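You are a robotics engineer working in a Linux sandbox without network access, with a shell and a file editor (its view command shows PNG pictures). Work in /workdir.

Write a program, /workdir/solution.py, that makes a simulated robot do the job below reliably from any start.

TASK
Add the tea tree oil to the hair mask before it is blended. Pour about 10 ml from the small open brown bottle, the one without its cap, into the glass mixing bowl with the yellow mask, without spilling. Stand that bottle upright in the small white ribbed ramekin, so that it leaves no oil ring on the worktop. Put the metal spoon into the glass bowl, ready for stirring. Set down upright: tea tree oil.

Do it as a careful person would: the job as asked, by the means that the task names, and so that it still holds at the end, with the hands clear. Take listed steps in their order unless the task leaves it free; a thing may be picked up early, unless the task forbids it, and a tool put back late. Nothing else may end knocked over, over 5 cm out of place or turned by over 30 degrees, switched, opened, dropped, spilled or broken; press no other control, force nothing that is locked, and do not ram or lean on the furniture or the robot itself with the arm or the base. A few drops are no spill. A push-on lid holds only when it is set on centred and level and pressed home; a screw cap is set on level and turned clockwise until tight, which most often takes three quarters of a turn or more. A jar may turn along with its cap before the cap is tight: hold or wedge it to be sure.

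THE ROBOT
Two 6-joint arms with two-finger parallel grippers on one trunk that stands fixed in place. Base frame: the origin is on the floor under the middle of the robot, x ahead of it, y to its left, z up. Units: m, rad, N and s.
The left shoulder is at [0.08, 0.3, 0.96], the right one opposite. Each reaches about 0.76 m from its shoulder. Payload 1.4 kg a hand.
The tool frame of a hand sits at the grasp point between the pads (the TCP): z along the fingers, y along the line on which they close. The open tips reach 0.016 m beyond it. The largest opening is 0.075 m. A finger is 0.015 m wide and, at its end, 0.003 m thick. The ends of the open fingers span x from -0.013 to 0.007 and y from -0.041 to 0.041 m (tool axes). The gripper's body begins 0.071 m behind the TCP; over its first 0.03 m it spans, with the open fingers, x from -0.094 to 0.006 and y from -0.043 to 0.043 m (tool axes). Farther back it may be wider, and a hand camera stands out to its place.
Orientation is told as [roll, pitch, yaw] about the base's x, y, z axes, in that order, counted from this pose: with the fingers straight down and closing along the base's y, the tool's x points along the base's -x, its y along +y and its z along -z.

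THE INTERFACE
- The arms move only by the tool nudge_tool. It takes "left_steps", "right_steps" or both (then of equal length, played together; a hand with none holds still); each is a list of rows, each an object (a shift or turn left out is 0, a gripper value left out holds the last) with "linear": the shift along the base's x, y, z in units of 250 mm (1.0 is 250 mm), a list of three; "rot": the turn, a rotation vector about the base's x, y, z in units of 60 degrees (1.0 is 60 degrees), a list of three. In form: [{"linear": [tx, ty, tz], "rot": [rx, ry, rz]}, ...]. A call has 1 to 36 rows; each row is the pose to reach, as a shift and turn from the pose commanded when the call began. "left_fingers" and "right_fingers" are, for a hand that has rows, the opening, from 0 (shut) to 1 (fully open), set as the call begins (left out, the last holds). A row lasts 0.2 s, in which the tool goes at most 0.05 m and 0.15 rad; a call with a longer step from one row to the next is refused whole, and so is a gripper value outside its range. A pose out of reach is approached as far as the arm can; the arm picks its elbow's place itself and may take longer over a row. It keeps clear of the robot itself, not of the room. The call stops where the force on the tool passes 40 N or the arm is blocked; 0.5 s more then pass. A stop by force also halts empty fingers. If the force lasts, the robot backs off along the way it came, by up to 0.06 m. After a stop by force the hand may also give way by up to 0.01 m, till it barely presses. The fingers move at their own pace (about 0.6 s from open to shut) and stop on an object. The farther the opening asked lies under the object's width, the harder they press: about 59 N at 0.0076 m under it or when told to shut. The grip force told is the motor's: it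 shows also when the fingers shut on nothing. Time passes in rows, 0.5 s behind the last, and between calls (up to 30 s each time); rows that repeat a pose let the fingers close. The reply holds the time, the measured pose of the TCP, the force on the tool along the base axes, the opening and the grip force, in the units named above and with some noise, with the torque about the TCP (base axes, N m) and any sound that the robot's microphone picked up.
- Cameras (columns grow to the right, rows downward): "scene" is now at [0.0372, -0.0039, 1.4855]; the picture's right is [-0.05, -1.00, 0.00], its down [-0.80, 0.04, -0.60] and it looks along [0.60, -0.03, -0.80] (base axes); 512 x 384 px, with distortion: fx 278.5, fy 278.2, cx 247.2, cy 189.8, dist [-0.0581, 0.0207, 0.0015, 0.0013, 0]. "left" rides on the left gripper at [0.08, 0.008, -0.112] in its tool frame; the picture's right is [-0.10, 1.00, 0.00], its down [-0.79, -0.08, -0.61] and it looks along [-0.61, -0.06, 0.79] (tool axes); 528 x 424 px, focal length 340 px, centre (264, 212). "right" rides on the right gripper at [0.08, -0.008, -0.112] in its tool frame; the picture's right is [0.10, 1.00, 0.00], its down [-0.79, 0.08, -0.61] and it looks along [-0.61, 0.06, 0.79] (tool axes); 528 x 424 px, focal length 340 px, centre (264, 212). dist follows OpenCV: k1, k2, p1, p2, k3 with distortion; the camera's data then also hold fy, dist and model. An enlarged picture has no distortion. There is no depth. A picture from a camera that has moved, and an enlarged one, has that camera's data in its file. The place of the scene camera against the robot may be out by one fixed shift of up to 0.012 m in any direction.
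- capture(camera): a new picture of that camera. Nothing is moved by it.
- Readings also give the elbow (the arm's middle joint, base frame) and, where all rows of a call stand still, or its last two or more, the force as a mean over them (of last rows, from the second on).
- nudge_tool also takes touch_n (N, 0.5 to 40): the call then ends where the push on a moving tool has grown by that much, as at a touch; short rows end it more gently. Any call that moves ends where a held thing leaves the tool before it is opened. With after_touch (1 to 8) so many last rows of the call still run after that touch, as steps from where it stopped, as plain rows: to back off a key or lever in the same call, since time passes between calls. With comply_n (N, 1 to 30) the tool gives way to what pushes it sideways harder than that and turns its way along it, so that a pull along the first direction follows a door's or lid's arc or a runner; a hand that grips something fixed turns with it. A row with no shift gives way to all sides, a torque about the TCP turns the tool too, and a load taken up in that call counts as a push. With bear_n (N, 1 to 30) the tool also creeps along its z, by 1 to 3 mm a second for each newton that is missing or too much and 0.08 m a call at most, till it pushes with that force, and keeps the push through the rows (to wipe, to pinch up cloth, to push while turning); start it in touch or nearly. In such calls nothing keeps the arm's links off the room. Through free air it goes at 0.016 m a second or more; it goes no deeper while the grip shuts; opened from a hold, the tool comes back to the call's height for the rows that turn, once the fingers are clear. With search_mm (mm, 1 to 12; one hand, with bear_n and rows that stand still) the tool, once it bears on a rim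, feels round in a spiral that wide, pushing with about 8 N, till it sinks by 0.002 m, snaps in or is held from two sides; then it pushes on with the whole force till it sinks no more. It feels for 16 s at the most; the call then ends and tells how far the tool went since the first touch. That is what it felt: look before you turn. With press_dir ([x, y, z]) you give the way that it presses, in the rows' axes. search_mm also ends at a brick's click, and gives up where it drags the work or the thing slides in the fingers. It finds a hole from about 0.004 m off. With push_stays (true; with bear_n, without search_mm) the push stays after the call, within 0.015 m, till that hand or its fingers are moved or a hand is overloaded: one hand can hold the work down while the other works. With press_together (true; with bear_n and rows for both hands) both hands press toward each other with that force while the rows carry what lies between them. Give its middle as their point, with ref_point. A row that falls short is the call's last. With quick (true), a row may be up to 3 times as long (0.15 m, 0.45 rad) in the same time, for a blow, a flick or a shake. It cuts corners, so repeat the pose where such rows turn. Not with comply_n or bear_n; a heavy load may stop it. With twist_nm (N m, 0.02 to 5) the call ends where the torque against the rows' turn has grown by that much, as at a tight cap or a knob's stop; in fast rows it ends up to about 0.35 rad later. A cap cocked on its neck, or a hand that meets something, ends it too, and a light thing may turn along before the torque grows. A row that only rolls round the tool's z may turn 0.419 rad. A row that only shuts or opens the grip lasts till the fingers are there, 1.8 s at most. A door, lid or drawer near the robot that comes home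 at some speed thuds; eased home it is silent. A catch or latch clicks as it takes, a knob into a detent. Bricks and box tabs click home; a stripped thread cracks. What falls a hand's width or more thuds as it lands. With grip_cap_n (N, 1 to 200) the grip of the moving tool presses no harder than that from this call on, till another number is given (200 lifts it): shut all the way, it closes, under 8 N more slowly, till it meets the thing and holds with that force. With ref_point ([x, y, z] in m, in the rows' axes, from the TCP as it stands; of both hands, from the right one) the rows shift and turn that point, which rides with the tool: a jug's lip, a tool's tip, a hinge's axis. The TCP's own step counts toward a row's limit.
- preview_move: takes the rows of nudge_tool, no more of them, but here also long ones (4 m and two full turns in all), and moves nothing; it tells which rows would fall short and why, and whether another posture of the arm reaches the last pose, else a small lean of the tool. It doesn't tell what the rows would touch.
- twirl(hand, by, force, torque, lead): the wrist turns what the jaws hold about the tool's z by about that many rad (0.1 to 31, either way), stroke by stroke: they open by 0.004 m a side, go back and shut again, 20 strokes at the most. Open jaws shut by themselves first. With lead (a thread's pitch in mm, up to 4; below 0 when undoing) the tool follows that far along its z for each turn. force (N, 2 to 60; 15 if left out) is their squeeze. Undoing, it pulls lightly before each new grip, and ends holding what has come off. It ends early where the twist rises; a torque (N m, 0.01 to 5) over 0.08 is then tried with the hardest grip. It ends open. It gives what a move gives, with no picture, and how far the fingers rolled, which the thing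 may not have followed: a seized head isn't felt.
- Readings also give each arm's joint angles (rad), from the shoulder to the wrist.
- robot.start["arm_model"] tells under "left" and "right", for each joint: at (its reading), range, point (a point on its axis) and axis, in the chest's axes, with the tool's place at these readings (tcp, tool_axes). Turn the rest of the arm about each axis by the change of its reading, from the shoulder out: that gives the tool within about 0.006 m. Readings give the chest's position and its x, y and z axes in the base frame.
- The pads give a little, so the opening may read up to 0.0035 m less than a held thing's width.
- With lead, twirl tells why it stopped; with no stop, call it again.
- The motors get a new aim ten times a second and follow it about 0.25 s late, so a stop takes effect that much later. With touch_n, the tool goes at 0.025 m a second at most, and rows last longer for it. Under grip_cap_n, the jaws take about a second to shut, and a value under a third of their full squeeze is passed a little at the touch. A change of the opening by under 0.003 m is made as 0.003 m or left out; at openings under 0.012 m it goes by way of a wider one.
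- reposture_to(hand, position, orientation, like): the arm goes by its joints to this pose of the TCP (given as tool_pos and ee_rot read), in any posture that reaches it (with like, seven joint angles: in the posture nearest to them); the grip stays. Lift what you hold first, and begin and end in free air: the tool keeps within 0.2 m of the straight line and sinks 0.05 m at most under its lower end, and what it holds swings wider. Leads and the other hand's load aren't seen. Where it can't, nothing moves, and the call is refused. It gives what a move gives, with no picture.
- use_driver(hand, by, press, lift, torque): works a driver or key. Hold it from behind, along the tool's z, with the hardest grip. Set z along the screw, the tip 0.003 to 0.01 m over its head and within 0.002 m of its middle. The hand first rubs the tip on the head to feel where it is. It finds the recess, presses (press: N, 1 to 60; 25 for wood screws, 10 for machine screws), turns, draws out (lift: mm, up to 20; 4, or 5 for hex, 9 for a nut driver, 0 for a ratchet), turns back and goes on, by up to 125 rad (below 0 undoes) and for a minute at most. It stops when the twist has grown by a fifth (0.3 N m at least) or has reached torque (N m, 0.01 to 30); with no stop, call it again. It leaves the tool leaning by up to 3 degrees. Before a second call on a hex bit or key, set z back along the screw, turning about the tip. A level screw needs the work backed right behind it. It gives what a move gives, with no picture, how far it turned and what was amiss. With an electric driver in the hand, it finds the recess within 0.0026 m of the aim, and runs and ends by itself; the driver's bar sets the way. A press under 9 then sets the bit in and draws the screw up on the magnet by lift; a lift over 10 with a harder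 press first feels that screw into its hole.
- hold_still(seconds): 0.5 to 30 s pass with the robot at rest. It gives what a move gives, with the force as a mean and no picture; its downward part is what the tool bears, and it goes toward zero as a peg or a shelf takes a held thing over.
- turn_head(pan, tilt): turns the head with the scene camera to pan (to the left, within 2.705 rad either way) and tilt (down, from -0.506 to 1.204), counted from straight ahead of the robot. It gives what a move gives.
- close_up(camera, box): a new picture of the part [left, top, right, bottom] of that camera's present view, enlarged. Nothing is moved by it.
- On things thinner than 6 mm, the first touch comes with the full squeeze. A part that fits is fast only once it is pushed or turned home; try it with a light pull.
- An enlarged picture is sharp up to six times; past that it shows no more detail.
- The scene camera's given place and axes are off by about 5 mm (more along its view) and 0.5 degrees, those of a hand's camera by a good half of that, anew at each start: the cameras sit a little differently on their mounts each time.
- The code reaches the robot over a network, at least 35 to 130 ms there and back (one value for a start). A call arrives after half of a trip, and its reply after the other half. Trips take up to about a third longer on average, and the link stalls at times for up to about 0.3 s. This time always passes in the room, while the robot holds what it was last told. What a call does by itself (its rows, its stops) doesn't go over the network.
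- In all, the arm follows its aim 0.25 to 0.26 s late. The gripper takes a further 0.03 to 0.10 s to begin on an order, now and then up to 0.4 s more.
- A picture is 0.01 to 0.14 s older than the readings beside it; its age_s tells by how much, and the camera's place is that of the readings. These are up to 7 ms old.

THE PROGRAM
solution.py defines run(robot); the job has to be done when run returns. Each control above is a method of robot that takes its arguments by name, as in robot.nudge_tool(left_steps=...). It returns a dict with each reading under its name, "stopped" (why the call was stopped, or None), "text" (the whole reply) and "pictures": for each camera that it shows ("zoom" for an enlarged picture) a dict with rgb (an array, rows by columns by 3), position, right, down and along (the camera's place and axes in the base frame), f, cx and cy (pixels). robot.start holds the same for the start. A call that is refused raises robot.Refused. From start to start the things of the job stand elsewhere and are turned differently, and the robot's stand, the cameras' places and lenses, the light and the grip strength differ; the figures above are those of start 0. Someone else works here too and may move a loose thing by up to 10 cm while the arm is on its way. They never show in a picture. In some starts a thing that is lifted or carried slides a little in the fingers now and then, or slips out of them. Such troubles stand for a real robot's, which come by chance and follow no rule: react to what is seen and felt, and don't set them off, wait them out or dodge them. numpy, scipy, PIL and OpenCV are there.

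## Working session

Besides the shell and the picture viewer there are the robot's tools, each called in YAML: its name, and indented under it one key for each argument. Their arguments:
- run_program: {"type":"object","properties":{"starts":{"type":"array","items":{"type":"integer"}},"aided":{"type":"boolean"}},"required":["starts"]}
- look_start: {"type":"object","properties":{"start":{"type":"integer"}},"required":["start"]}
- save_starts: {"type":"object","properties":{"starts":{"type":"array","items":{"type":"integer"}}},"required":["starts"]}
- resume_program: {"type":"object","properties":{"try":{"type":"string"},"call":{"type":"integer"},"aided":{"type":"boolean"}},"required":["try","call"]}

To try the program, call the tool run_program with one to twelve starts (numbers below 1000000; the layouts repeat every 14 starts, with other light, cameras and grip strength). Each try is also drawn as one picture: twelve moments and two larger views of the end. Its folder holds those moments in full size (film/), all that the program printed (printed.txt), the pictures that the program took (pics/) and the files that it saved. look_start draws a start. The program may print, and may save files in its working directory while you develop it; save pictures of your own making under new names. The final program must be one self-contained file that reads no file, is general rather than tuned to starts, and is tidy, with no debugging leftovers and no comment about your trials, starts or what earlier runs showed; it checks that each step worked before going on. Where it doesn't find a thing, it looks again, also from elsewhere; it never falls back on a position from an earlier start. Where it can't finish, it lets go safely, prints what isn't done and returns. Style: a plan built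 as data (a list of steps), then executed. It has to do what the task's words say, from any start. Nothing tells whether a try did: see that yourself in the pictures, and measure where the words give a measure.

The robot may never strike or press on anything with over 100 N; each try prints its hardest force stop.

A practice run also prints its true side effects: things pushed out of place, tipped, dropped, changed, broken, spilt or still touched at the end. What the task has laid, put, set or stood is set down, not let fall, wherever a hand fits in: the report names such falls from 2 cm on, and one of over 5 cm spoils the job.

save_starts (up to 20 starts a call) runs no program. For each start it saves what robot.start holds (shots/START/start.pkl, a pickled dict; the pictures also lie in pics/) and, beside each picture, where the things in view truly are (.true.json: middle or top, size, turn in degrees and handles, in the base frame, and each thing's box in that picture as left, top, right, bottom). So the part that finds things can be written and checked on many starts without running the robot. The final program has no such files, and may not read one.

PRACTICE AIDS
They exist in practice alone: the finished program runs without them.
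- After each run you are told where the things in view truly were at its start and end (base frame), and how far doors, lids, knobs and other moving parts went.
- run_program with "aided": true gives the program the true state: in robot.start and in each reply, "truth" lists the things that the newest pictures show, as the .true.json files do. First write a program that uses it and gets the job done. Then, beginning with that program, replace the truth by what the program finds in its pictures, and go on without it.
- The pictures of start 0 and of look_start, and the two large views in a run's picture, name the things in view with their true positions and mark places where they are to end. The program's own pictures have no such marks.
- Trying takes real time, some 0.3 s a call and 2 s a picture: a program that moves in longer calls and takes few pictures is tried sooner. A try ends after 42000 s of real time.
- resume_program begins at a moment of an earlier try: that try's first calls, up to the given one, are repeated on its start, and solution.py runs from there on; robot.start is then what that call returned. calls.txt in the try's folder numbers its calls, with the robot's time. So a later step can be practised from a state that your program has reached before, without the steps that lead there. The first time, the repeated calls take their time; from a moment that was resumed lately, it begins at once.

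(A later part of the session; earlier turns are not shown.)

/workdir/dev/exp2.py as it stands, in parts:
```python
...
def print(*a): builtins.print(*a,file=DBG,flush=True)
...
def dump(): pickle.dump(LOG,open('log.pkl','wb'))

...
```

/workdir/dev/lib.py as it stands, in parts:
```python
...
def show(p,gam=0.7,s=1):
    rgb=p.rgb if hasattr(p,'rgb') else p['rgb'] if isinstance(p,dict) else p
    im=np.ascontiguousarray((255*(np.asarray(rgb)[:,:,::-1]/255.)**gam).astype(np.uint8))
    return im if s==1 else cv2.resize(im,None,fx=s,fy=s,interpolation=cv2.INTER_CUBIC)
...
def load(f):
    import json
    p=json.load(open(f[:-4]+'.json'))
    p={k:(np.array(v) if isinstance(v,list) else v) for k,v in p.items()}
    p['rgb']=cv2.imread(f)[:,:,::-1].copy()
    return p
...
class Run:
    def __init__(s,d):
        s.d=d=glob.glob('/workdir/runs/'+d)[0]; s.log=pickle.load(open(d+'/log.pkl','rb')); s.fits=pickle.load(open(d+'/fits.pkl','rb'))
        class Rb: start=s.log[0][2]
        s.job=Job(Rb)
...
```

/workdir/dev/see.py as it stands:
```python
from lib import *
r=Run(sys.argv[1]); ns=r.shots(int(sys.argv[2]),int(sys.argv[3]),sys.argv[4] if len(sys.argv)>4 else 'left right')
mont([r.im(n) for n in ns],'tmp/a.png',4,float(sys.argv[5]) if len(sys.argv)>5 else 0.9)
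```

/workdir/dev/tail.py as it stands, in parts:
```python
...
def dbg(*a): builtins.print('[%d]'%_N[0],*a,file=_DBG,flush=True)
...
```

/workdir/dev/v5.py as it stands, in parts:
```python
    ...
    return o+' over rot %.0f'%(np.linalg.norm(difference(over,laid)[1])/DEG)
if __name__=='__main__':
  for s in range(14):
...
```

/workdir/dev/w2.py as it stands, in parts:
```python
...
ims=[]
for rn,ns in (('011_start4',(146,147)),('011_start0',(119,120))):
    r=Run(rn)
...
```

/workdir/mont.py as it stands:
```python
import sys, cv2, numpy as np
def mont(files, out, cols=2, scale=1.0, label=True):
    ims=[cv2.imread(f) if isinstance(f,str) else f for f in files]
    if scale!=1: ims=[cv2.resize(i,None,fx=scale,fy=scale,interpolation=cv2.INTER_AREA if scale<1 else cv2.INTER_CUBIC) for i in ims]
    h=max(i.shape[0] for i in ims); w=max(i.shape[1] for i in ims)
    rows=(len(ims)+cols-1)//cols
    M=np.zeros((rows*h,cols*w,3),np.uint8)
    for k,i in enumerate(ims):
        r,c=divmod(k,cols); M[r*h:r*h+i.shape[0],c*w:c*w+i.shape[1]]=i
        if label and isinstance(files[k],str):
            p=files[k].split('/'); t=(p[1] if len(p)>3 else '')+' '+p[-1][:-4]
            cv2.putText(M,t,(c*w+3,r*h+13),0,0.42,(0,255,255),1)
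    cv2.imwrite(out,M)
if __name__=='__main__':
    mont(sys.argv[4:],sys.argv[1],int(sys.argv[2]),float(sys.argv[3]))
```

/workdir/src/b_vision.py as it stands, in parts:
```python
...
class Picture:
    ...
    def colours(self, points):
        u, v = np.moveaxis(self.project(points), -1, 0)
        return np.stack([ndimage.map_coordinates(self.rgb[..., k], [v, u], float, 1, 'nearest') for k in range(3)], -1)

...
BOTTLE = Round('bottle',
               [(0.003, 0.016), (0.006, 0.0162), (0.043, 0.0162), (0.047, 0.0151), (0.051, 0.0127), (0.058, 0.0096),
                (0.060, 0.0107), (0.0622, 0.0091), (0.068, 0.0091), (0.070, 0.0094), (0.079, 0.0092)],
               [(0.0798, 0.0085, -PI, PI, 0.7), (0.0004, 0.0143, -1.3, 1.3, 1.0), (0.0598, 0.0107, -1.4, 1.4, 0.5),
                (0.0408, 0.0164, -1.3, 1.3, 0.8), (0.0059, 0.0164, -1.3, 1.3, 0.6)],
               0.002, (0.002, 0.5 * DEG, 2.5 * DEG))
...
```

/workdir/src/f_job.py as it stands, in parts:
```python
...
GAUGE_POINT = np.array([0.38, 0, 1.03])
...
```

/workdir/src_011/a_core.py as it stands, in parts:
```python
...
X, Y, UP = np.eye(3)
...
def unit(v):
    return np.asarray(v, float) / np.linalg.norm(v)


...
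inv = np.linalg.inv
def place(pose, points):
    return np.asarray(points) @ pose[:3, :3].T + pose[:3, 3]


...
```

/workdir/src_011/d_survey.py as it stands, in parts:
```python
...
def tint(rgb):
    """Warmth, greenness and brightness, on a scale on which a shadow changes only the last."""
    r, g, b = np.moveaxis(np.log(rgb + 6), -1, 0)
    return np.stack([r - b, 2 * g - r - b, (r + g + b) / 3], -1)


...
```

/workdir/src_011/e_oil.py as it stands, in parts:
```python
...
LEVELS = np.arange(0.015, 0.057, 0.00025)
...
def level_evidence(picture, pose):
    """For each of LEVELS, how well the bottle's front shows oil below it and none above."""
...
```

```bash
cd /workdir; cat > dev/d.sh <<'P'
#!/bin/sh
# usage: d.sh RUN [from]  -- compact debug log
grep -v "learn (\|^\[[0-9]*\] fingers ('[a-z]*', (0\.[0-9]*,)" runs/$1/dbg.txt | awk -v a=${2:-0} -v b=${3:-9999} '{n=substr($1,2)+0; if(n>=a&&n<=b) print}' | uniq | sed 's/  */ /g; s/ shown 1.00//; s/ tilt 0$//; s/\[ /[/g' | cut -c1-200
P
chmod +x dev/d.sh; dev/d.sh 012_start7
```

```text
[0] STEP look over the worktop with the hands clear t=0
[8] fit bowl 0.81 d [-7. 1.5 6.6] rot [0. 0. 0.] err [6.1 4.4 6.6]
[9] fit ramekin 0.90 d [-6.5 -3.3 8.8] rot [0. 0. 0.] err [1.3 0.3 8.6]
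[10] fit bottle 0.64 d [-4.4 -1.3 4.6] rot [0. 0. 0.] err [4.4 2.4 4.5]
[10] STEP pick up the open bottle t=13
[13] fit ramekin 0.85 d [-3.4 -0.5 3.9] rot [1.5 0.8 0.1] err [-2.2 -0.1 3.7]
[15] fit bowl 0.63 d [-5.7 -16.9 2.2] rot [0.3 -0.9 0. ] err [0.3 -12.5 2.2]
[16] bowl check 0.64 [-1.4 0. ] 0.64 [-1.4 0. ]
[18] fit bottle 0.59 d [2. -10.5 -3.5] rot [1.1 0.2 -0. ] err [6.5 -8.1 -3.6]
[18] best bring the hand there 0.16 -69.0
[20] fit bottle 0.66 d [-1.1 1.4 -1.6] rot [0.2 -1.3 -0. ] err [3.1 -9.9 -2.1]
[22] fit bottle 0.52 d [-2.1 1.2 1.3] rot [-0.3 -1.2 -0. ] err [-4.6 -8.9 0.6]
[25] fit bottle 0.59 d [-1. -2.3 -0.9] rot [-0.1 -0.3 0. ] err [-6.7 -11.1 -1.3]
[29] MOVED tea tree oil bottle [0.545, 0.17, 0.94] [0.541, 0.168, 0.94] 39.0 37.0
[29] fingers ('left', (0, 40), 0.0304)
[30] grip [0.545, 0.17, 0.94] 39.0 -> [0.541, 0.168, 0.94] 37.0 0
[33] fit bottle 0.51 d [-3.8 -2.1 1.1] rot [0.1 -0.4 -0. ] err [-4.7 -10.6 -0.2] tilt 1
[33] STEP read the level of the oil t=60
[36] fit bottle 0.56 d [-4.7 0.6 -3.9] rot [0.1 0.2 0. ] err [-7.3 -5.3 1.2] tilt 4
[36] level 48.5 conf 66.5 28.850000000000016
[36] STEP pour 10 ml into the bowl t=66
[36] best pour into the bowl 0.25 [-154, 50, array([-8.6, 8.3, -0. ])]
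[38] bowl check 0.44 [-0. 0.] 0.44 [-0. 0.]
[39] mask [-4. 16. 0.]
[44] tip aim 80.6 got 80.4
[48] fit bottle 0.57 d [-4.6 -0.2 -0. ] rot [0. 0.1 0. ] err [-5.9 -5.5 1.2] tilt 3
[48] level 33.8 conf 29.5 19.756875000000015
[50] bowl check 0.44 [-0. 0.] 0.44 [-0. 0.]
[51] mask [-4. 12. 0.]
[56] tip aim 81.1 got 81.2
[60] fit bottle 0.52 d [-4.6 1.2 -0.4] rot [0.1 0.2 0. ] err [-5.2 -4.1 1.2] tilt 3
[60] level 32.5 conf 29.0 18.953750000000014
[60] STEP stand the bottle in the ramekin t=130
[62] fit ramekin 0.66 shown 0.86 d [-8.8 0. 2.4] rot [0.4 1.1 -0. ] err [-4.9 -7.3 2.6]
[63] fit bottle 0.48 d [-1.5 -3.3 -0.6] rot [0. 0. 0.] err [1. -8.2 -4.3] tilt 30
[63] best bring the hand there -0.36 -21.0
[65] fit ramekin 0.50 shown 0.72 d [-0.1 -1.2 -3.3] rot [-0.8 -1. -0. ] err [-3.3 -9.2 -2.8]
[67] fit ramekin 0.50 shown 0.70 d [-1.2 -0.1 0.2] rot [-1. -1.1 -0. ] err [-4.4 -9.3 -2.6]
[75] lower 17.1/2.3N/927 13.5/1.3N/923 9.2/1.5N/919 5.6/1.9N/915 1.7/2.1N/911 -1.7/1.9N/908 -1.7/2.7N/908 -1.6/0.5N/908 lateral [6.1 -2.8]
[78] release [0.433, 0.16, 0.948] 0 -> [0.433, 0.16, 0.948] 0 believed [0.428, 0.154, 0.944]
[79] STEP look over the worktop with the hands clear t=162
[87] fit bowl 0.81 d [-6.9 1.6 6.5] rot [0. 0. 0.] err [6.1 4.4 6.5]
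[88] fit ramekin 0.87 d [-4.6 -3.2 8.1] rot [0. 0. 0.] err [1.7 0.4 7.9]
[89] fit bottle 0.67 d [13.1 -6.1 -1.3] rot [0. 0. 0.] err [2.8 2.3 6.8]
[90] fit spoon 0.24 d [-3. -9.1 -0.4] rot [0. 0. -0.1] err [77.7 352.7 60.7]
[91] fit spoon 0.78 d [-11.1 11.9 13.3] rot [0. 0. -2.4] err [6.9 6.6 14.3]
[91] STEP pick up the spoon t=172
[94] fit bowl 0.71 d [-7.3 -22.3 -2. ] rot [-2.4 1.1 -0. ] err [-1.1 -18. -2. ]
[95] bowl check 0.60 [-1.4 0. ] 0.60 [-1.4 0. ]
[97] fit spoon 0.71 shown 0.96 d [-13.9 -10.8 2.4] rot [0.6 0.6 -1.2] err [-7. -4.2 3.4]
[97] best move the spoon 0.76 [0.57, 0.0, -0.82]
[98] MOVED spoon [0.441, -0.424, 0.909] [0.442, -0.516, 0.909] -43.0 -41.0
[99] fit spoon 0.12 d [4.2 3.3 -1.4] rot [0.4 0.4 0.2] err [-3.4 90.9 0.5] tilt 14
[99] TROUBLE Trouble('the spoon is no longer where it was') [('take_spoon', 1020), ('sight', 822), ('spot', 817)]
[99] STEP look over the worktop with the hands clear t=198
[107] fit bowl 0.81 d [-6.5 1.5 6.1] rot [0. 0. 0.] err [6.6 4.3 6.1]
[108] fit ramekin 0.87 d [-4.8 -3.2 8.2] rot [0. 0. 0.] err [1.5 0.4 8. ]
[109] fit bottle 0.67 d [13.2 -6.1 -1.3] rot [0. 0. 0.] err [2.8 2.3 6.8]
[110] fit spoon 0.20 d [-2.3 -7. 1.1] rot [-0.5 -0.2 1.1] err [77.8 446.7 61.9] tilt 14
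[111] fit spoon 0.66 d [-5.3 7.7 5.6] rot [0. 0. 1.4] err [13.2 2.2 6.6] tilt 14
[111] STEP pick up the spoon t=206
[114] fit bowl 0.72 d [-6. -15.1 -1.3] rot [-1.8 1.1 -0. ] err [0.6 -10.8 -1.3]
[115] bowl check 0.62 [-1.4 -0. ] 0.62 [-1.4 -0. ]
[117] fit spoon 0.59 shown 0.96 d [-6.2 -8.3 -4.1] rot [1.2 1.5 -2.9] err [7. -6.1 -3.1] tilt 14
[117] best move the spoon 0.75 [0.71, 0.0, -0.71]
[119] fit spoon 0.55 shown 0.95 d [2.9 5. -1.3] rot [-0.4 -0.4 0.2] err [9.9 -1.3 -1.4] tilt 14
[121] fit spoon 0.37 shown 0.85 d [2.6 5.1 -7.5] rot [2.1 2.4 0.3] err [11.1 4.7 -7.2] tilt 14
[126] lower 12.0/1.0N 10.2/2.2N 8.0/1.4N 5.9/1.8N 6.1/-0.3N lateral [0.3 0.1]
[128] fingers ('right', (0, 25), 0.0059)
[129] grip [0.442, -0.516, 0.909] -41.0 -> [0.443, -0.515, 0.909] -42.0 14
[130] MOVED spoon [0.443, -0.515, 0.909] [0.439, -0.513, 0.915] -42.0 -42.0
[131] STEP lay the spoon in the bowl t=253
[131] best lay the spoon in the bowl 0.46 [0.38, 0.18, -0.91]
[132] stopped stopped in row 14 (right hand): the held thing left the tool; the commanded pose is now the measured one
[132] TROUBLE Trouble('the spoon slipped out of the fingers') [('lay_spoon', 1032), ('travel', 557), ('follow', 459), ('check_grip', 501)]
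[132] STEP look over the worktop with the hands clear t=256
[139] fit bowl 0.81 d [-6.7 1.6 6.3] rot [0. 0. 0.] err [6.4 4.4 6.3]
[140] fit ramekin 0.87 d [-4.8 -3.2 8.3] rot [0. 0. 0.] err [1.6 0.4 8. ]
[141] fit bottle 0.66 d [13.2 -6.1 -1.4] rot [0. 0. 0.] err [2.8 2.3 6.8]
[142] fit spoon 0.22 d [-3.9 -6.3 2.8] rot [-0.2 0. 0.2] err [83.6 284.5 63.8] tilt 17
[143] fit spoon 0.64 d [-2.1 0.2 2.9] rot [0. 0. -1.4] err [13. 0. 3.9] tilt 17
[143] STEP pick up the spoon t=263
[146] fit bowl 0.69 d [-5.5 -11.6 2.3] rot [-0.8 -0.4 -0. ] err [0.9 -7.2 2.3]
[147] bowl check 0.61 [-1.4 0. ] 0.61 [-1.4 0. ]
[149] fit spoon 0.70 shown 0.94 d [-7.5 -4. -8.7] rot [-0.2 -0.3 -1.3] err [5.5 -3.9 -7.7] tilt 17
[149] best move the spoon 0.76 [0.57, 0.0, -0.82]
[151] fit spoon 0.70 d [5.8 1.2 0.3] rot [-0. -0.1 -0.3] err [13.5 -3.2 -2.4] tilt 17
[153] fit spoon 0.44 shown 0.86 d [1.2 3.7 -2.4] rot [0.8 1.6 -0.8] err [13.3 0.8 -2.6] tilt 17
[158] lower 11.9/0.6N 9.1/1.9N 6.8/1.2N 6.1/5.0N 6.2/0.5N lateral [0.1 0.8]
[160] fingers ('right', (0, 25), 0.0059)
[161] grip [0.432, -0.351, 0.909] -25.0 -> [0.432, -0.351, 0.909] -24.0 16
[162] MOVED spoon [0.432, -0.351, 0.909] [0.428, -0.35, 0.917] -24.0 -24.0
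[163] STEP lay the spoon in the bowl t=307
[163] best lay the spoon in the bowl 0.46 [0.23, 0.11, -0.97]
[165] bowl check 0.50 [-1.4 0. ] 0.50 [-1.4 0. ]
[166] mask [8. 0. 0.]
[168] bowl check 0.40 [-1.4 0. ] 0.40 [-1.4 0. ]
[169] mask [12. -4. 0.]
[172] MOVED spoon [0.44, -0.114, 0.958] [0.448, -0.108, 0.954] 33.0 34.0
[173] release [0.44, -0.114, 0.958] 45 -> [0.448, -0.108, 0.954] 33 believed [0.451, -0.107, 0.964]
[174] STEP look over the worktop with the hands clear t=324
[182] fit bowl 0.77 d [-6.8 1.5 6.4] rot [0. 0. 0.] err [6.2 4.3 6.4]
[183] fit ramekin 0.87 d [-4.7 -3.2 8.2] rot [0. 0. 0.] err [1.6 0.4 8. ]
[184] fit bottle 0.65 d [12.9 -6.2 -0.9] rot [0. 0. 0.] err [2.4 2.2 7.2]
[185] fit spoon 0.45 d [2. 2.7 0.6] rot [0.5 -1.4 -0.7] err [1.2 5.1 15. ] tilt 33
```

```bash
cd /workdir; for s in 4 9 2; do echo "== $s"; dev/d.sh 012_start$s | grep -v "STEP\|level.*None" | awk '!/fit/ || /shown/ || /tilt/ || /spoon/' | cut -c1-170; done
```

```text
== 4
[18] bowl check 0.51 [-1.4 0. ] 0.51 [-1.4 0. ]
[20] best bring the hand there 0.25 -42.0
[22] fit bottle 0.60 shown 0.86 d [-1.3 0.6 -0.2] rot [0.5 -0.4 -0. ] err [0.6 -6. -1. ]
[30] fingers ('left', (0, 40), 0.0312)
[31] grip [0.619, 0.017, 0.94] -102.0 -> [0.618, 0.015, 0.94] -102.0 0
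[37] fit bottle 0.73 d [-2. 1.6 -0.3] rot [0. 0. 0.] err [-5.7 -2.3 -2.6] tilt 1
[37] level 48.8 conf 63.9 28.975000000000016
[37] best pour into the bowl 0.16 [-156, 50, array([-24.1, 25.4, -0. ])]
[39] bowl check 0.43 [-1.4 1.4] 0.43 [-1.4 1.4]
[40] mask [0. 8. 0.]
[45] tip aim 80.5 got 80.7
[49] fit bottle 0.71 d [-1.8 0.6 0.3] rot [0.1 0.3 0. ] err [-3.5 -0.7 -2.1] tilt 1
[51] fit bottle 0.44 d [15.7 7.1 -10. ] rot [-1. -1.7 0. ] err [9.7 7.1 -5.1] tilt 1
[51] level 37.8 conf 13.6 22.326875000000015
[53] level 37.8 conf 13.6 22.326875000000015
[55] bowl check 0.44 [-2.8 0. ] 0.44 [-2.8 0. ]
[56] mask [-4. 12. 0.]
[61] tip aim 83.5 got 83.3
[65] fit bottle 0.70 d [-2.4 0. -0.3] rot [0.1 0.2 0. ] err [-3.7 -0.5 -2.2] tilt 1
[67] fit bottle 0.44 d [16. 6.1 -8. ] rot [-1.3 -2. -0. ] err [10. 7.1 -5.1] tilt 1
[67] level 33.3 conf 14.8 19.435625000000012
[69] level 33.3 conf 14.8 19.435625000000012
[72] fit ramekin 0.68 shown 0.94 d [-0.6 5.1 -3.9] rot [1.8 2.3 -0. ] err [-1.6 -0.1 -4. ]
[73] fit bottle 0.55 d [0.8 -4. 0.2] rot [-0.2 0.1 0.1] err [3.9 -5.9 1.3] tilt 26
[73] best bring the hand there -0.50 -1.0
[75] fit ramekin 0.55 shown 0.73 d [-5.7 -0.6 7.2] rot [-0.7 -2.7 -0. ] err [1.4 -6.5 7.3]
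[77] fit ramekin 0.46 shown 0.62 d [0.5 -1.5 -3.1] rot [-0.4 -2.9 -0. ] err [1.9 -8. 4.1]
[85] lower 16.4/2.3N/925 13.7/0.7N/922 9.1/1.6N/918 4.5/1.9N/913 1.3/1.9N/910 -0.7/2.2N/908 -0.8/2.4N/908 -0.5/0.7N/908 lateral [6.8 0.4]
[88] release [0.565, 0.298, 0.948] 1 -> [0.566, 0.298, 0.948] 0 believed [0.564, 0.293, 0.952]
[100] fit spoon 0.17 d [6.1 0.2 2.7] rot [0.6 -0.2 -0.2] err [42.4 243.1 58.5]
[101] fit spoon 0.79 d [-5.5 4.4 6.1] rot [0. 0. 0.5] err [-2.5 -5.9 7.1]
[105] bowl check 0.67 [-1.4 0. ] 0.67 [-1.4 0. ]
[107] fit spoon 0.72 d [8.1 14.9 2.2] rot [-0.2 -0.7 3.5] err [5.6 9. 3.2]
[107] best move the spoon 0.76 [0.71, 0.0, -0.71]
[109] fit spoon 0.81 d [5.2 -1.6 -0.9] rot [-0. -0. 0.5] err [11.4 7.2 0.8]
[111] fit spoon 0.57 shown 0.91 d [5.8 -4.7 2.9] rot [0. 0.1 -0.3] err [17.1 2.6 3.9]
[116] lower 10.1/-0.2N 7.7/0.9N 5.4/2.4N 4.0/1.3N 4.2/-0.5N lateral [0.1 2. ]
[118] fingers ('right', (0, 25), 0.0064)
[119] grip [0.501, -0.388, 0.909] -19.0 -> [0.502, -0.386, 0.909] -20.0 12
[120] MOVED spoon [0.502, -0.386, 0.909] [0.498, -0.386, 0.917] -20.0 -20.0
[121] best lay the spoon in the bowl 0.46 [0.4, 0.12, -0.91]
[123] bowl check 0.50 [-1.4 0. ] 0.50 [-1.4 0. ]
[124] mask [4. -8. 0.]
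[126] bowl check 0.48 [-2.8 2.8] 0.48 [-2.8 2.8]
[127] mask [0. -8. 0.]
[131] release [0.481, -0.175, 0.962] 27 -> [0.483, -0.175, 0.954] 31 believed [0.489, -0.168, 0.969]
[142] fit spoon 0.51 d [0.4 0.4 0.2] rot [0.2 -0.4 0.2] err [-14.8 -4.5 16.1] tilt 31
== 9
[18] bowl check 0.53 [-1.4 -1.4] 0.53 [-1.4 -1.4]
[20] best bring the hand there 0.25 -29.0
[30] fingers ('left', (0, 40), 0.0311)
[31] grip [0.562, 0.014, 0.94] 97.0 -> [0.564, 0.017, 0.94] 97.0 0
[34] fit bottle 0.51 d [0.5 1.3 -0.2] rot [-0. 0. 0.] err [6.2 1.7 0.7] tilt 2
[37] fit bottle 0.62 d [-0.2 -1. 0.3] rot [0.1 0.5 -0. ] err [9.1 0.6 -0.2] tilt 1
[37] level 49.0 conf 62.3 29.100000000000012
[37] best pour into the bowl 0.18 [-160, 56, array([-9.2, 7.7, -0. ])]
[39] bowl check 0.46 [-0. 0.] 0.46 [-0. 0.]
[40] mask [4. 0. 0.]
[45] tip aim 80.4 got 80.6
[49] fit bottle 0.58 d [0.1 -0.1 -0. ] rot [0.1 0.6 0. ] err [9.5 1.6 -0. ] tilt 1
[51] fit bottle 0.66 d [-5.2 0.7 12.3] rot [0. -0. -0.] err [-2.2 2.7 13.2] tilt 1
[53] fit bottle 0.80 d [-2.3 -1.1 4.6] rot [0.3 -2. -0. ] err [0.7 0.9 4.5] tilt 1
[55] fit bottle 0.78 d [-4.8 0.7 8.6] rot [-0.2 -0.9 0. ] err [-1.8 2.7 8.5] tilt 1
[59] bowl check 0.46 [-0. 0.] 0.46 [-0. 0.]
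[60] mask [0. 4. 0.]
[65] tip aim 82.7 got 82.9
[69] fit bottle 0.57 d [0.2 -0. -0.3] rot [0.1 0.4 0. ] err [8.9 1.1 -0.4] tilt 1
[71] fit bottle 0.66 d [-6.6 1.3 14.2] rot [-0.1 -0.3 -0. ] err [-2.6 3.3 12.1] tilt 1
[73] fit bottle 0.78 d [-3.1 -0.6 6.7] rot [0.3 -2.4 -0. ] err [0.9 1.4 4.6] tilt 1
[75] fit bottle 0.78 d [-5.6 1.2 10.6] rot [-0.2 -1.4 0. ] err [-1.6 2.2 8.5] tilt 1
[79] fit ramekin 0.63 shown 0.91 d [-1.4 7. 2.2] rot [-1. -1.4 -0. ] err [1.6 7.2 2.3]
[80] fit bottle 0.41 d [-0.6 2. 0.1] rot [0.4 -0.1 -0.2] err [5.8 6.7 -3.6] tilt 23
[80] best bring the hand there -0.45 -5.0
[82] fit ramekin 0.53 shown 0.74 d [2.7 -1.7 -2.6] rot [0.9 -0.3 -0. ] err [-0.8 9.4 -3. ]
[84] fit ramekin 0.48 shown 0.70 d [1.6 -2.2 -0.3] rot [0.7 -0.5 -0. ] err [0.8 7.2 -3.3]
[93] lower 17.9/1.5N/927 13.9/2.0N/923 10.1/2.0N/919 5.6/1.3N/915 1.3/0.9N/910 -1.5/1.6N/908 -1.8/1.3N/907 -1.9/2.6N/907 -1.4/-1.8N/907 lateral [7.7 1.2]
[96] release [0.598, 0.244, 0.949] 4 -> [0.6, 0.243, 0.948] 0 believed [0.598, 0.247, 0.944]
[108] fit spoon 0.18 d [-0.9 -1.4 -0.7] rot [-0.2 -0.1 0.3] err [29.4 254.6 62.8]
[109] fit spoon 0.81 d [-1.9 1.5 3. ] rot [0. 0. -0.1] err [5.7 11. 4. ]
[113] bowl check 0.64 [-1.4 0. ] 0.64 [-1.4 0. ]
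[115] fit spoon 0.72 d [-8.6 -11.8 -2.3] rot [0.3 0.1 0.6] err [-2.9 -0.8 -1.3]
[115] best move the spoon 0.66 [-0.24, 0.0, -0.97]
[116] MOVED spoon [0.545, -0.337, 0.909] [0.57, -0.429, 0.909] 116.0 115.0
[117] fit spoon 0.15 shown 0.97 d [3.6 5.1 0.5] rot [-0.5 -0.3 1.5] err [-24.9 96.2 0.7] tilt 4
[117] TROUBLE Trouble('the spoon is no longer where it was') [('take_spoon', 1020), ('sight', 822), ('spot', 817)]
[128] fit spoon 0.18 d [-0.6 -1.4 -0.9] rot [-0.1 -0.1 0.3] err [4.3 346.6 63. ] tilt 4
[129] fit spoon 0.86 d [-2.9 2. 4.6] rot [0. 0. -0.3] err [4.8 12. 5.6] tilt 4
[133] bowl check 0.65 [-0. 0.] 0.65 [-0. 0.]
[135] fit spoon 0.76 d [-10.6 -15.2 -2.6] rot [-0.7 -0.3 -0.5] err [-5.8 -3.2 -1.6] tilt 4
[135] best move the spoon 0.82 [-0.53, 0.0, -0.85]
[137] fit spoon 0.72 shown 0.87 d [-1.9 2.6 1. ] rot [-0.4 -0.2 0.9] err [-7.9 -0.5 1.1] tilt 4
[139] fit spoon 0.62 shown 0.83 d [-0.3 3.1 0.5] rot [0. 0. 0.5] err [-8.3 2.5 1.6] tilt 4
[145] lower 6.9/1.6N 2.7/1.7N -0.4/1.5N -0.8/2.6N -1.3/4.1N -1.1/0.6N lateral [0.6 -0.7]
[147] fingers ('right', (0, 25), 0.0056)
[148] grip [0.57, -0.429, 0.909] 115.0 -> [0.569, -0.43, 0.909] 113.0 6
[150] best lay the spoon in the bowl 0.53 [0.74, 0.26, -0.62]
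[153] bowl check 0.51 [-0. 0.] 0.51 [-0. 0.]
[154] mask [32. 0. 0.]
[156] bowl check 0.44 [-1.4 0. ] 0.44 [-1.4 0. ]
[157] mask [40. -4. 0.]
[161] release [0.596, -0.116, 0.964] 21 -> [0.596, -0.119, 0.954] 32 believed [0.59, -0.114, 0.967]
[179] fit spoon 0.56 shown 0.97 d [-3. 0.1 -1.3] rot [0.9 -1.4 -1. ] err [-1.9 10.3 8.3] tilt 32
== 2
[18] bowl check 0.59 [-1.4 -1.4] 0.59 [-1.4 -1.4]
[20] best bring the hand there 0.27 -13.0
[22] fit bottle 0.57 shown 0.89 d [-2.7 -2.1 0.9] rot [0.2 0.1 -0. ] err [5. -4.2 0.2]
[30] MOVED tea tree oil bottle [0.682, 0.154, 0.94] [0.681, 0.15, 0.94] 6.0 3.0
[30] fingers ('left', (0, 40), 0.0307)
[31] grip [0.682, 0.154, 0.94] 6.0 -> [0.681, 0.15, 0.94] 3.0 1
[34] fit bottle 0.61 d [-1.7 -2.4 0.4] rot [0.5 -0.2 -0. ] err [2.9 -0.7 -0.1] tilt 1
[38] fit bottle 0.69 d [-1. -2.3 -0.4] rot [-0.2 -0.8 -0. ] err [-4.8 -7.1 0.9] tilt 1
[38] level 49.0 conf 63.1 29.100000000000012
[38] best pour into the bowl 0.18 [-142, 56, array([-10.2, 6.3, -0. ])]
[40] bowl check 0.42 [-1.4 -0. ] 0.42 [-1.4 -0. ]
[41] mask [4. 8. 0.]
[46] tip aim 80.4 got 80.1
[50] fit bottle 0.65 d [-0.4 0.6 -0. ] rot [0. 0.1 0. ] err [-2.2 -4.2 1.3] tilt 1
[52] fit bottle 0.62 d [7.7 -1.3 -9.6] rot [2. 3. -0.] err [2.7 -5.3 -8.7] tilt 1
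[54] fit bottle 0.72 d [6.8 -2.6 -7. ] rot [-0.6 4.1 0. ] err [1.8 -6.6 -7.1] tilt 1
[56] fit bottle 0.70 d [6.9 1.3 -8.6] rot [0.8 4.2 0. ] err [1.9 -3.7 -8.7] tilt 1
[60] bowl check 0.42 [-1.4 -1.4] 0.42 [-1.4 -1.4]
[61] mask [4. 8. 0.]
[66] tip aim 82.1 got 82.1
[70] fit bottle 0.62 d [-0.9 -0.5 -0.1] rot [0. 0.2 0. ] err [-2.4 -4.9 0.4] tilt 1
[72] fit bottle 0.63 d [7.8 -0.7 -9.2] rot [2.1 3.1 -0. ] err [2.8 -5.7 -9.3] tilt 1
[74] fit bottle 0.69 d [6.9 -1.7 -6.7] rot [-0.6 4.2 0. ] err [1.9 -6.7 -6.8] tilt 1
[76] fit bottle 0.68 d [6.9 1.5 -8.4] rot [0.9 4.3 0. ] err [1.9 -3.5 -8.5] tilt 1
[81] fit ramekin 0.74 shown 0.93 d [-0.5 5.1 3.9] rot [0.2 -0. 0. ] err [-5.2 2.7 3.8]
[82] fit bottle 0.52 d [-1.3 -1.8 -0.5] rot [-0.2 0. 0.1] err [3.9 1.6 -6.2] tilt 16
[82] best bring the hand there -0.54 -1.0
[84] fit ramekin 0.52 shown 0.77 d [4.1 0.2 -2.6] rot [0.3 -1. -0. ] err [-1.1 2.2 -2.4]
[86] fit ramekin 0.41 shown 0.57 d [2. 0. -1.8] rot [0.2 -1.8 -0. ] err [0.9 2.2 -4.3]
[94] lower 15.1/1.3N/924 9.7/1.0N/918 8.3/1.5N/917 2.5/0.5N/911 -0.4/0.6N/908 -1.0/2.3N/908 -1.3/3.1N/908 -1.1/0.3N/908 lateral [3.2 0.2]
[97] release [0.693, 0.283, 0.948] 1 -> [0.693, 0.283, 0.948] 0 believed [0.694, 0.286, 0.943]
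[109] fit spoon 0.12 d [6.2 3.6 3.6] rot [0.2 -0. -0.1] err [-1.4 310.8 75.7]
[110] fit spoon 0.69 d [-8.5 2.9 9.8] rot [0. 0. -2.6] err [-0.1 14.8 10.8]
[115] bowl check 0.59 [-1.4 0. ] 0.59 [-1.4 0. ]
[117] fit spoon 0.70 d [-10.3 -23.9 4.4] rot [1. 1.1 -2.8] err [-10.4 -9. 5.4]
[117] best move the spoon 0.77 [-0.62, 0.0, -0.79]
[119] fit spoon 0.67 shown 0.87 d [7.7 7.2 -0.1] rot [1.1 1.1 -0.2] err [-1.3 -1.8 2.5]
[121] fit spoon 0.58 shown 0.81 d [3.4 2.7 -0.8] rot [-0. -0. 0.1] err [2.8 0.7 0.6]
[128] lower 12.3/0.4N 9.9/1.5N 1.7/1.3N -0.3/5.3N -1.1/4.9N -1.3/5.7N -1.2/4.2N lateral [-0.5 0.7]
[130] fingers ('right', (0, 25), 0.0055)
[131] grip [0.626, -0.296, 0.909] 138.0 -> [0.628, -0.294, 0.909] 138.0 13
[133] best lay the spoon in the bowl 0.49 [0.77, 0.35, -0.53]
[136] bowl check 0.52 [-2.7 1.4] 0.52 [-2.7 1.4]
[137] mask [0. 0. 0.]
[139] bowl check 0.37 [-4.1 0. ] 0.37 [-4.1 0. ]
[140] mask [-48. -52. 0.]
[144] release [0.649, -0.032, 0.963] 26 -> [0.651, -0.028, 0.954] 32 believed [0.65, -0.035, 0.961]
[157] fit spoon 0.52 d [1.5 0.1 -1.1] rot [-0.1 0. 0.2] err [-11.9 14.4 14.1] tilt 32
```

```bash
cd /workdir; python3 dev/see.py 012_start7 116 174 "right" 0.7
```

```text
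(no output)
```

View /workdir/tmp/a.png

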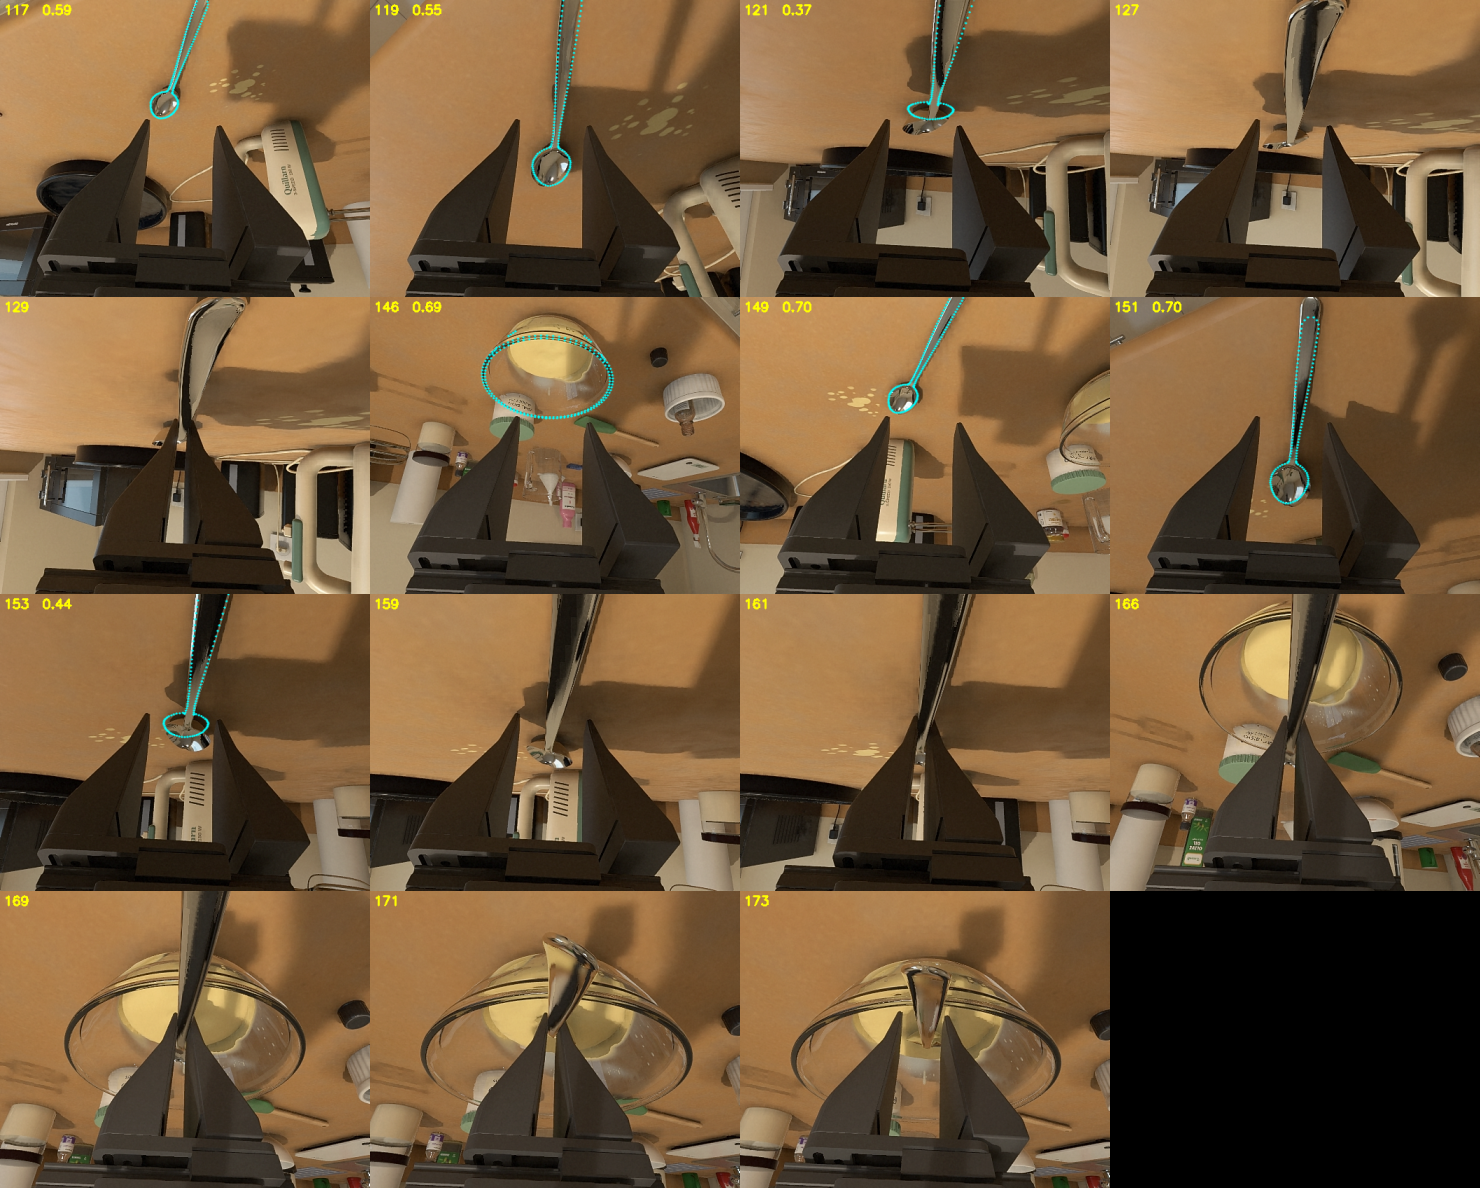

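```bash
cd /workdir; cat > dev/w4.py <<'P'
from lib import *
ims=[]
for a in sys.argv[1:]:
    rn,ns=a.split(':'); r=Run(rn)
    for n in map(int,ns.split(',')):
        pic=r.pic(n); f=[x for x in r.fits if x[0]==n][0][4]
        # rectify: upright crop
        front=unit(place(inv(f),pic.eye)*[1,1,0]); ac=np.cross(UP,front)
        zz=np.arange(0.085,-0.005,-0.0002)[:,None,None]; uu=np.arange(-0.025,0.025,0.0002)[None,:,None]
        pts=zz*UP+uu*ac+front*np.sqrt(np.maximum(0.0162**2-uu**2,0))*0.0
        im=show(pic.colours(place(f,pts)).clip(0,255),0.8); e=level_evidence(pic,f)
        cv2.putText(im,'%s %d'%(rn[-2:],n),(5,20),0,0.6,(0,255,255),2); ims.append(im)
mont(ims,'tmp/a.png',6,1.0)
P
python3 dev/w4.py 012_start9:37,49,51,53,55,73 012_start2:38,50,52,54,56,74; python3 - <<'P'
import pickle
l=pickle.load(open('/workdir/runs/012_start7/log.pkl','rb'))
for n in range(128,134): print(n,l[n][2].get('right_opening'),l[n][2].get('right_gripper_force'))
print(l[132][2]['text'][:300])
P
```

```text
128 0.0059 24.3
129 None None
130 0.0059 24.2
131 0.0059 25.0
132 0.0 45.8
133 0.0 45.1
t: 256.3
left_tool_pos: [0.2538, 0.6033, 1.1402]
left_ee_rot: [0.073, -0.705, 0.901]
left_ft_force: [0.9, -0.8, -2.0]
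left_torque: [0.05, 0.01, 0.01]
left_opening: 0.0422
left_gripper_force: 0.1
left_joint angles: [-0.986, -0.003, 0.0, 1.286, 1.15, 1.588, -0.066]
left_elbow: [0.0709, 0.316, 1.2239]
```

View /workdir/tmp/a.png

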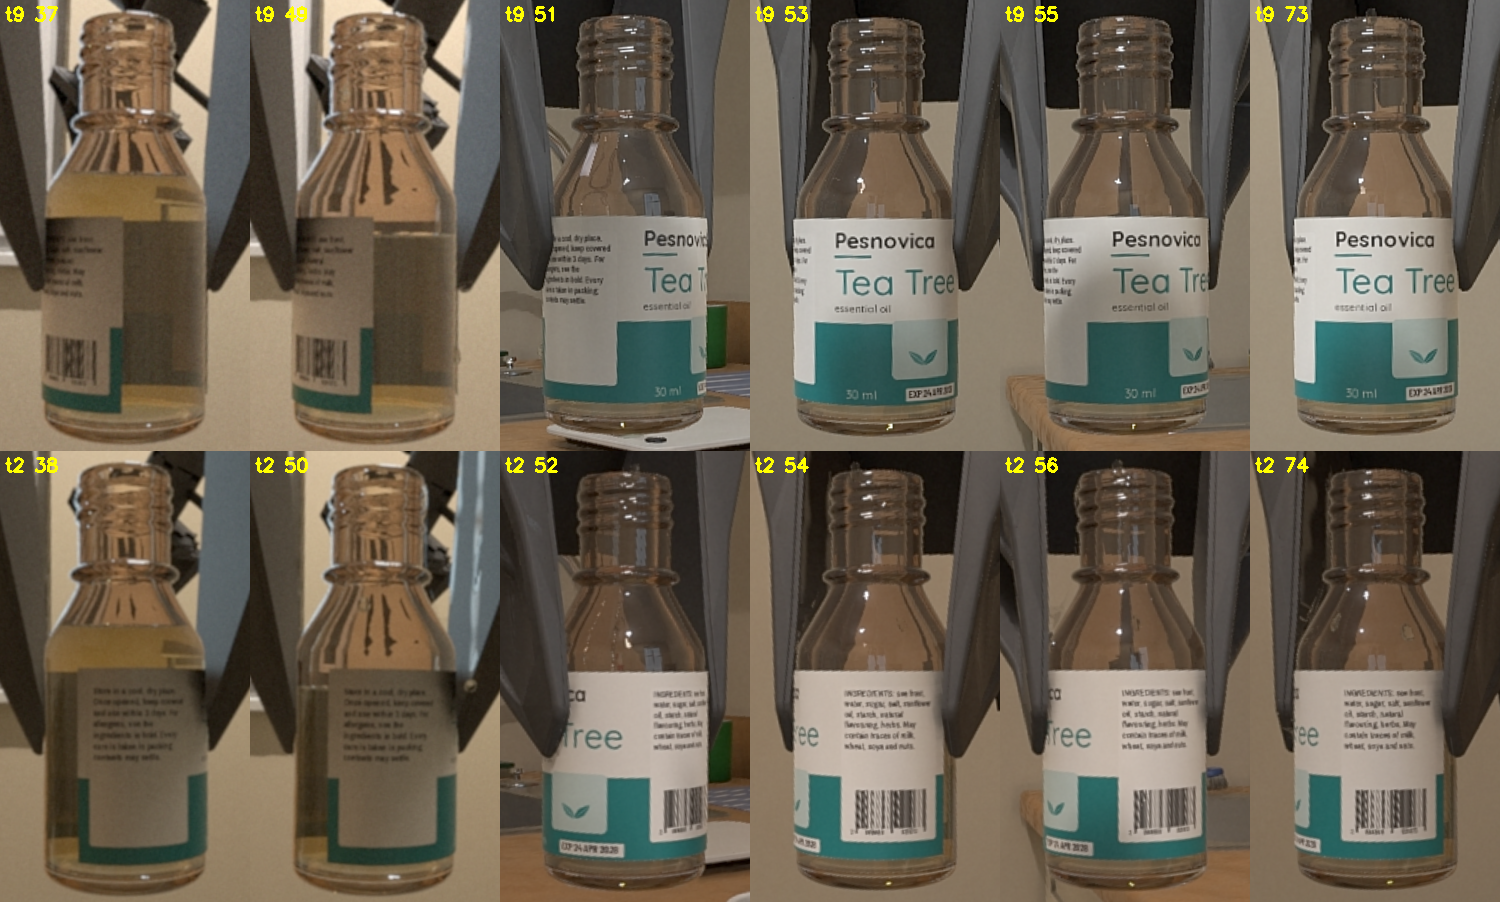

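```bash
cd /workdir; cat > dev/lev.py <<'P'
from lib import *
def strip(picture,pose):
    front = unit(place(inv(pose), picture.eye) * [1, 1, 0])
    across = np.linspace(-0.9, 0.9, 110)[:, None]
    around = across * np.cross(UP, front) + np.sqrt(1 - across ** 2) * front
    points = LEVELS[:, None, None] * UP + np.interp(LEVELS, BOTTLE.z, BOTTLE.r)[:, None, None] * around
    return picture.colours(place(pose, points))
def collect(pat):
    out=[]
    for d in sorted(glob.glob('/workdir/runs/'+pat)):
        if not os.path.exists(d+'/fits.pkl'): continue
        cache=d+'/strips.pkl'
        if not os.path.exists(cache):
            r=Run(os.path.basename(d)); o=[]; g=0
            for n,name,pp,guess,f,sc in r.fits:
                if name=='bottle' and np.linalg.norm(f[:3,3]-GAUGE_POINT)<0.05 and r.log[n][1]['camera']!='scene':
                    cam=r.log[n][1]['camera']; g+=cam=='left'
                    o.append((os.path.basename(d),g,n,cam,strip(r.pic(n),f).astype(np.float32)))
            pickle.dump(o,open(cache,'wb'))
        out+=pickle.load(open(cache,'rb'))
    return out
if __name__=='__main__':
    ims=[]
    for rn,g,n,cam,rgb in collect('01[12]*'):
        if (rn,n) in [('012_start9',k) for k in (37,49,69)]+[('012_start2',k) for k in (38,50,70,54)]+[('012_start7',48),('012_start4',51),('012_start4',49),('011_start0',45),('011_start0',56)]:
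            t=tint(ndimage.uniform_filter(rgb,(3,9,1))); t=t-np.median(t[LEVELS>0.052],(0,1))
            g8=lambda v,lo,hi:cv2.applyColorMap((np.clip((v-lo)/(hi-lo),0,1)*255).astype(np.uint8),cv2.COLORMAP_TURBO)
            im=np.vstack([x[::-1] for x in (show(rgb.clip(0,255),0.7),g8(t[...,0],-0.6,0.4),g8(t[...,1],-0.1,0.3),g8(t[...,2],-1.2,0.6))]).copy()
            cv2.putText(im,'%s %d'%(rn[-2:],n),(5,15),0,0.5,(0,255,255),1); ims.append(im)
    mont(ims,'tmp/a.png',12,1.25)
P
python3 dev/lev.py
```

```text
(no output)
```

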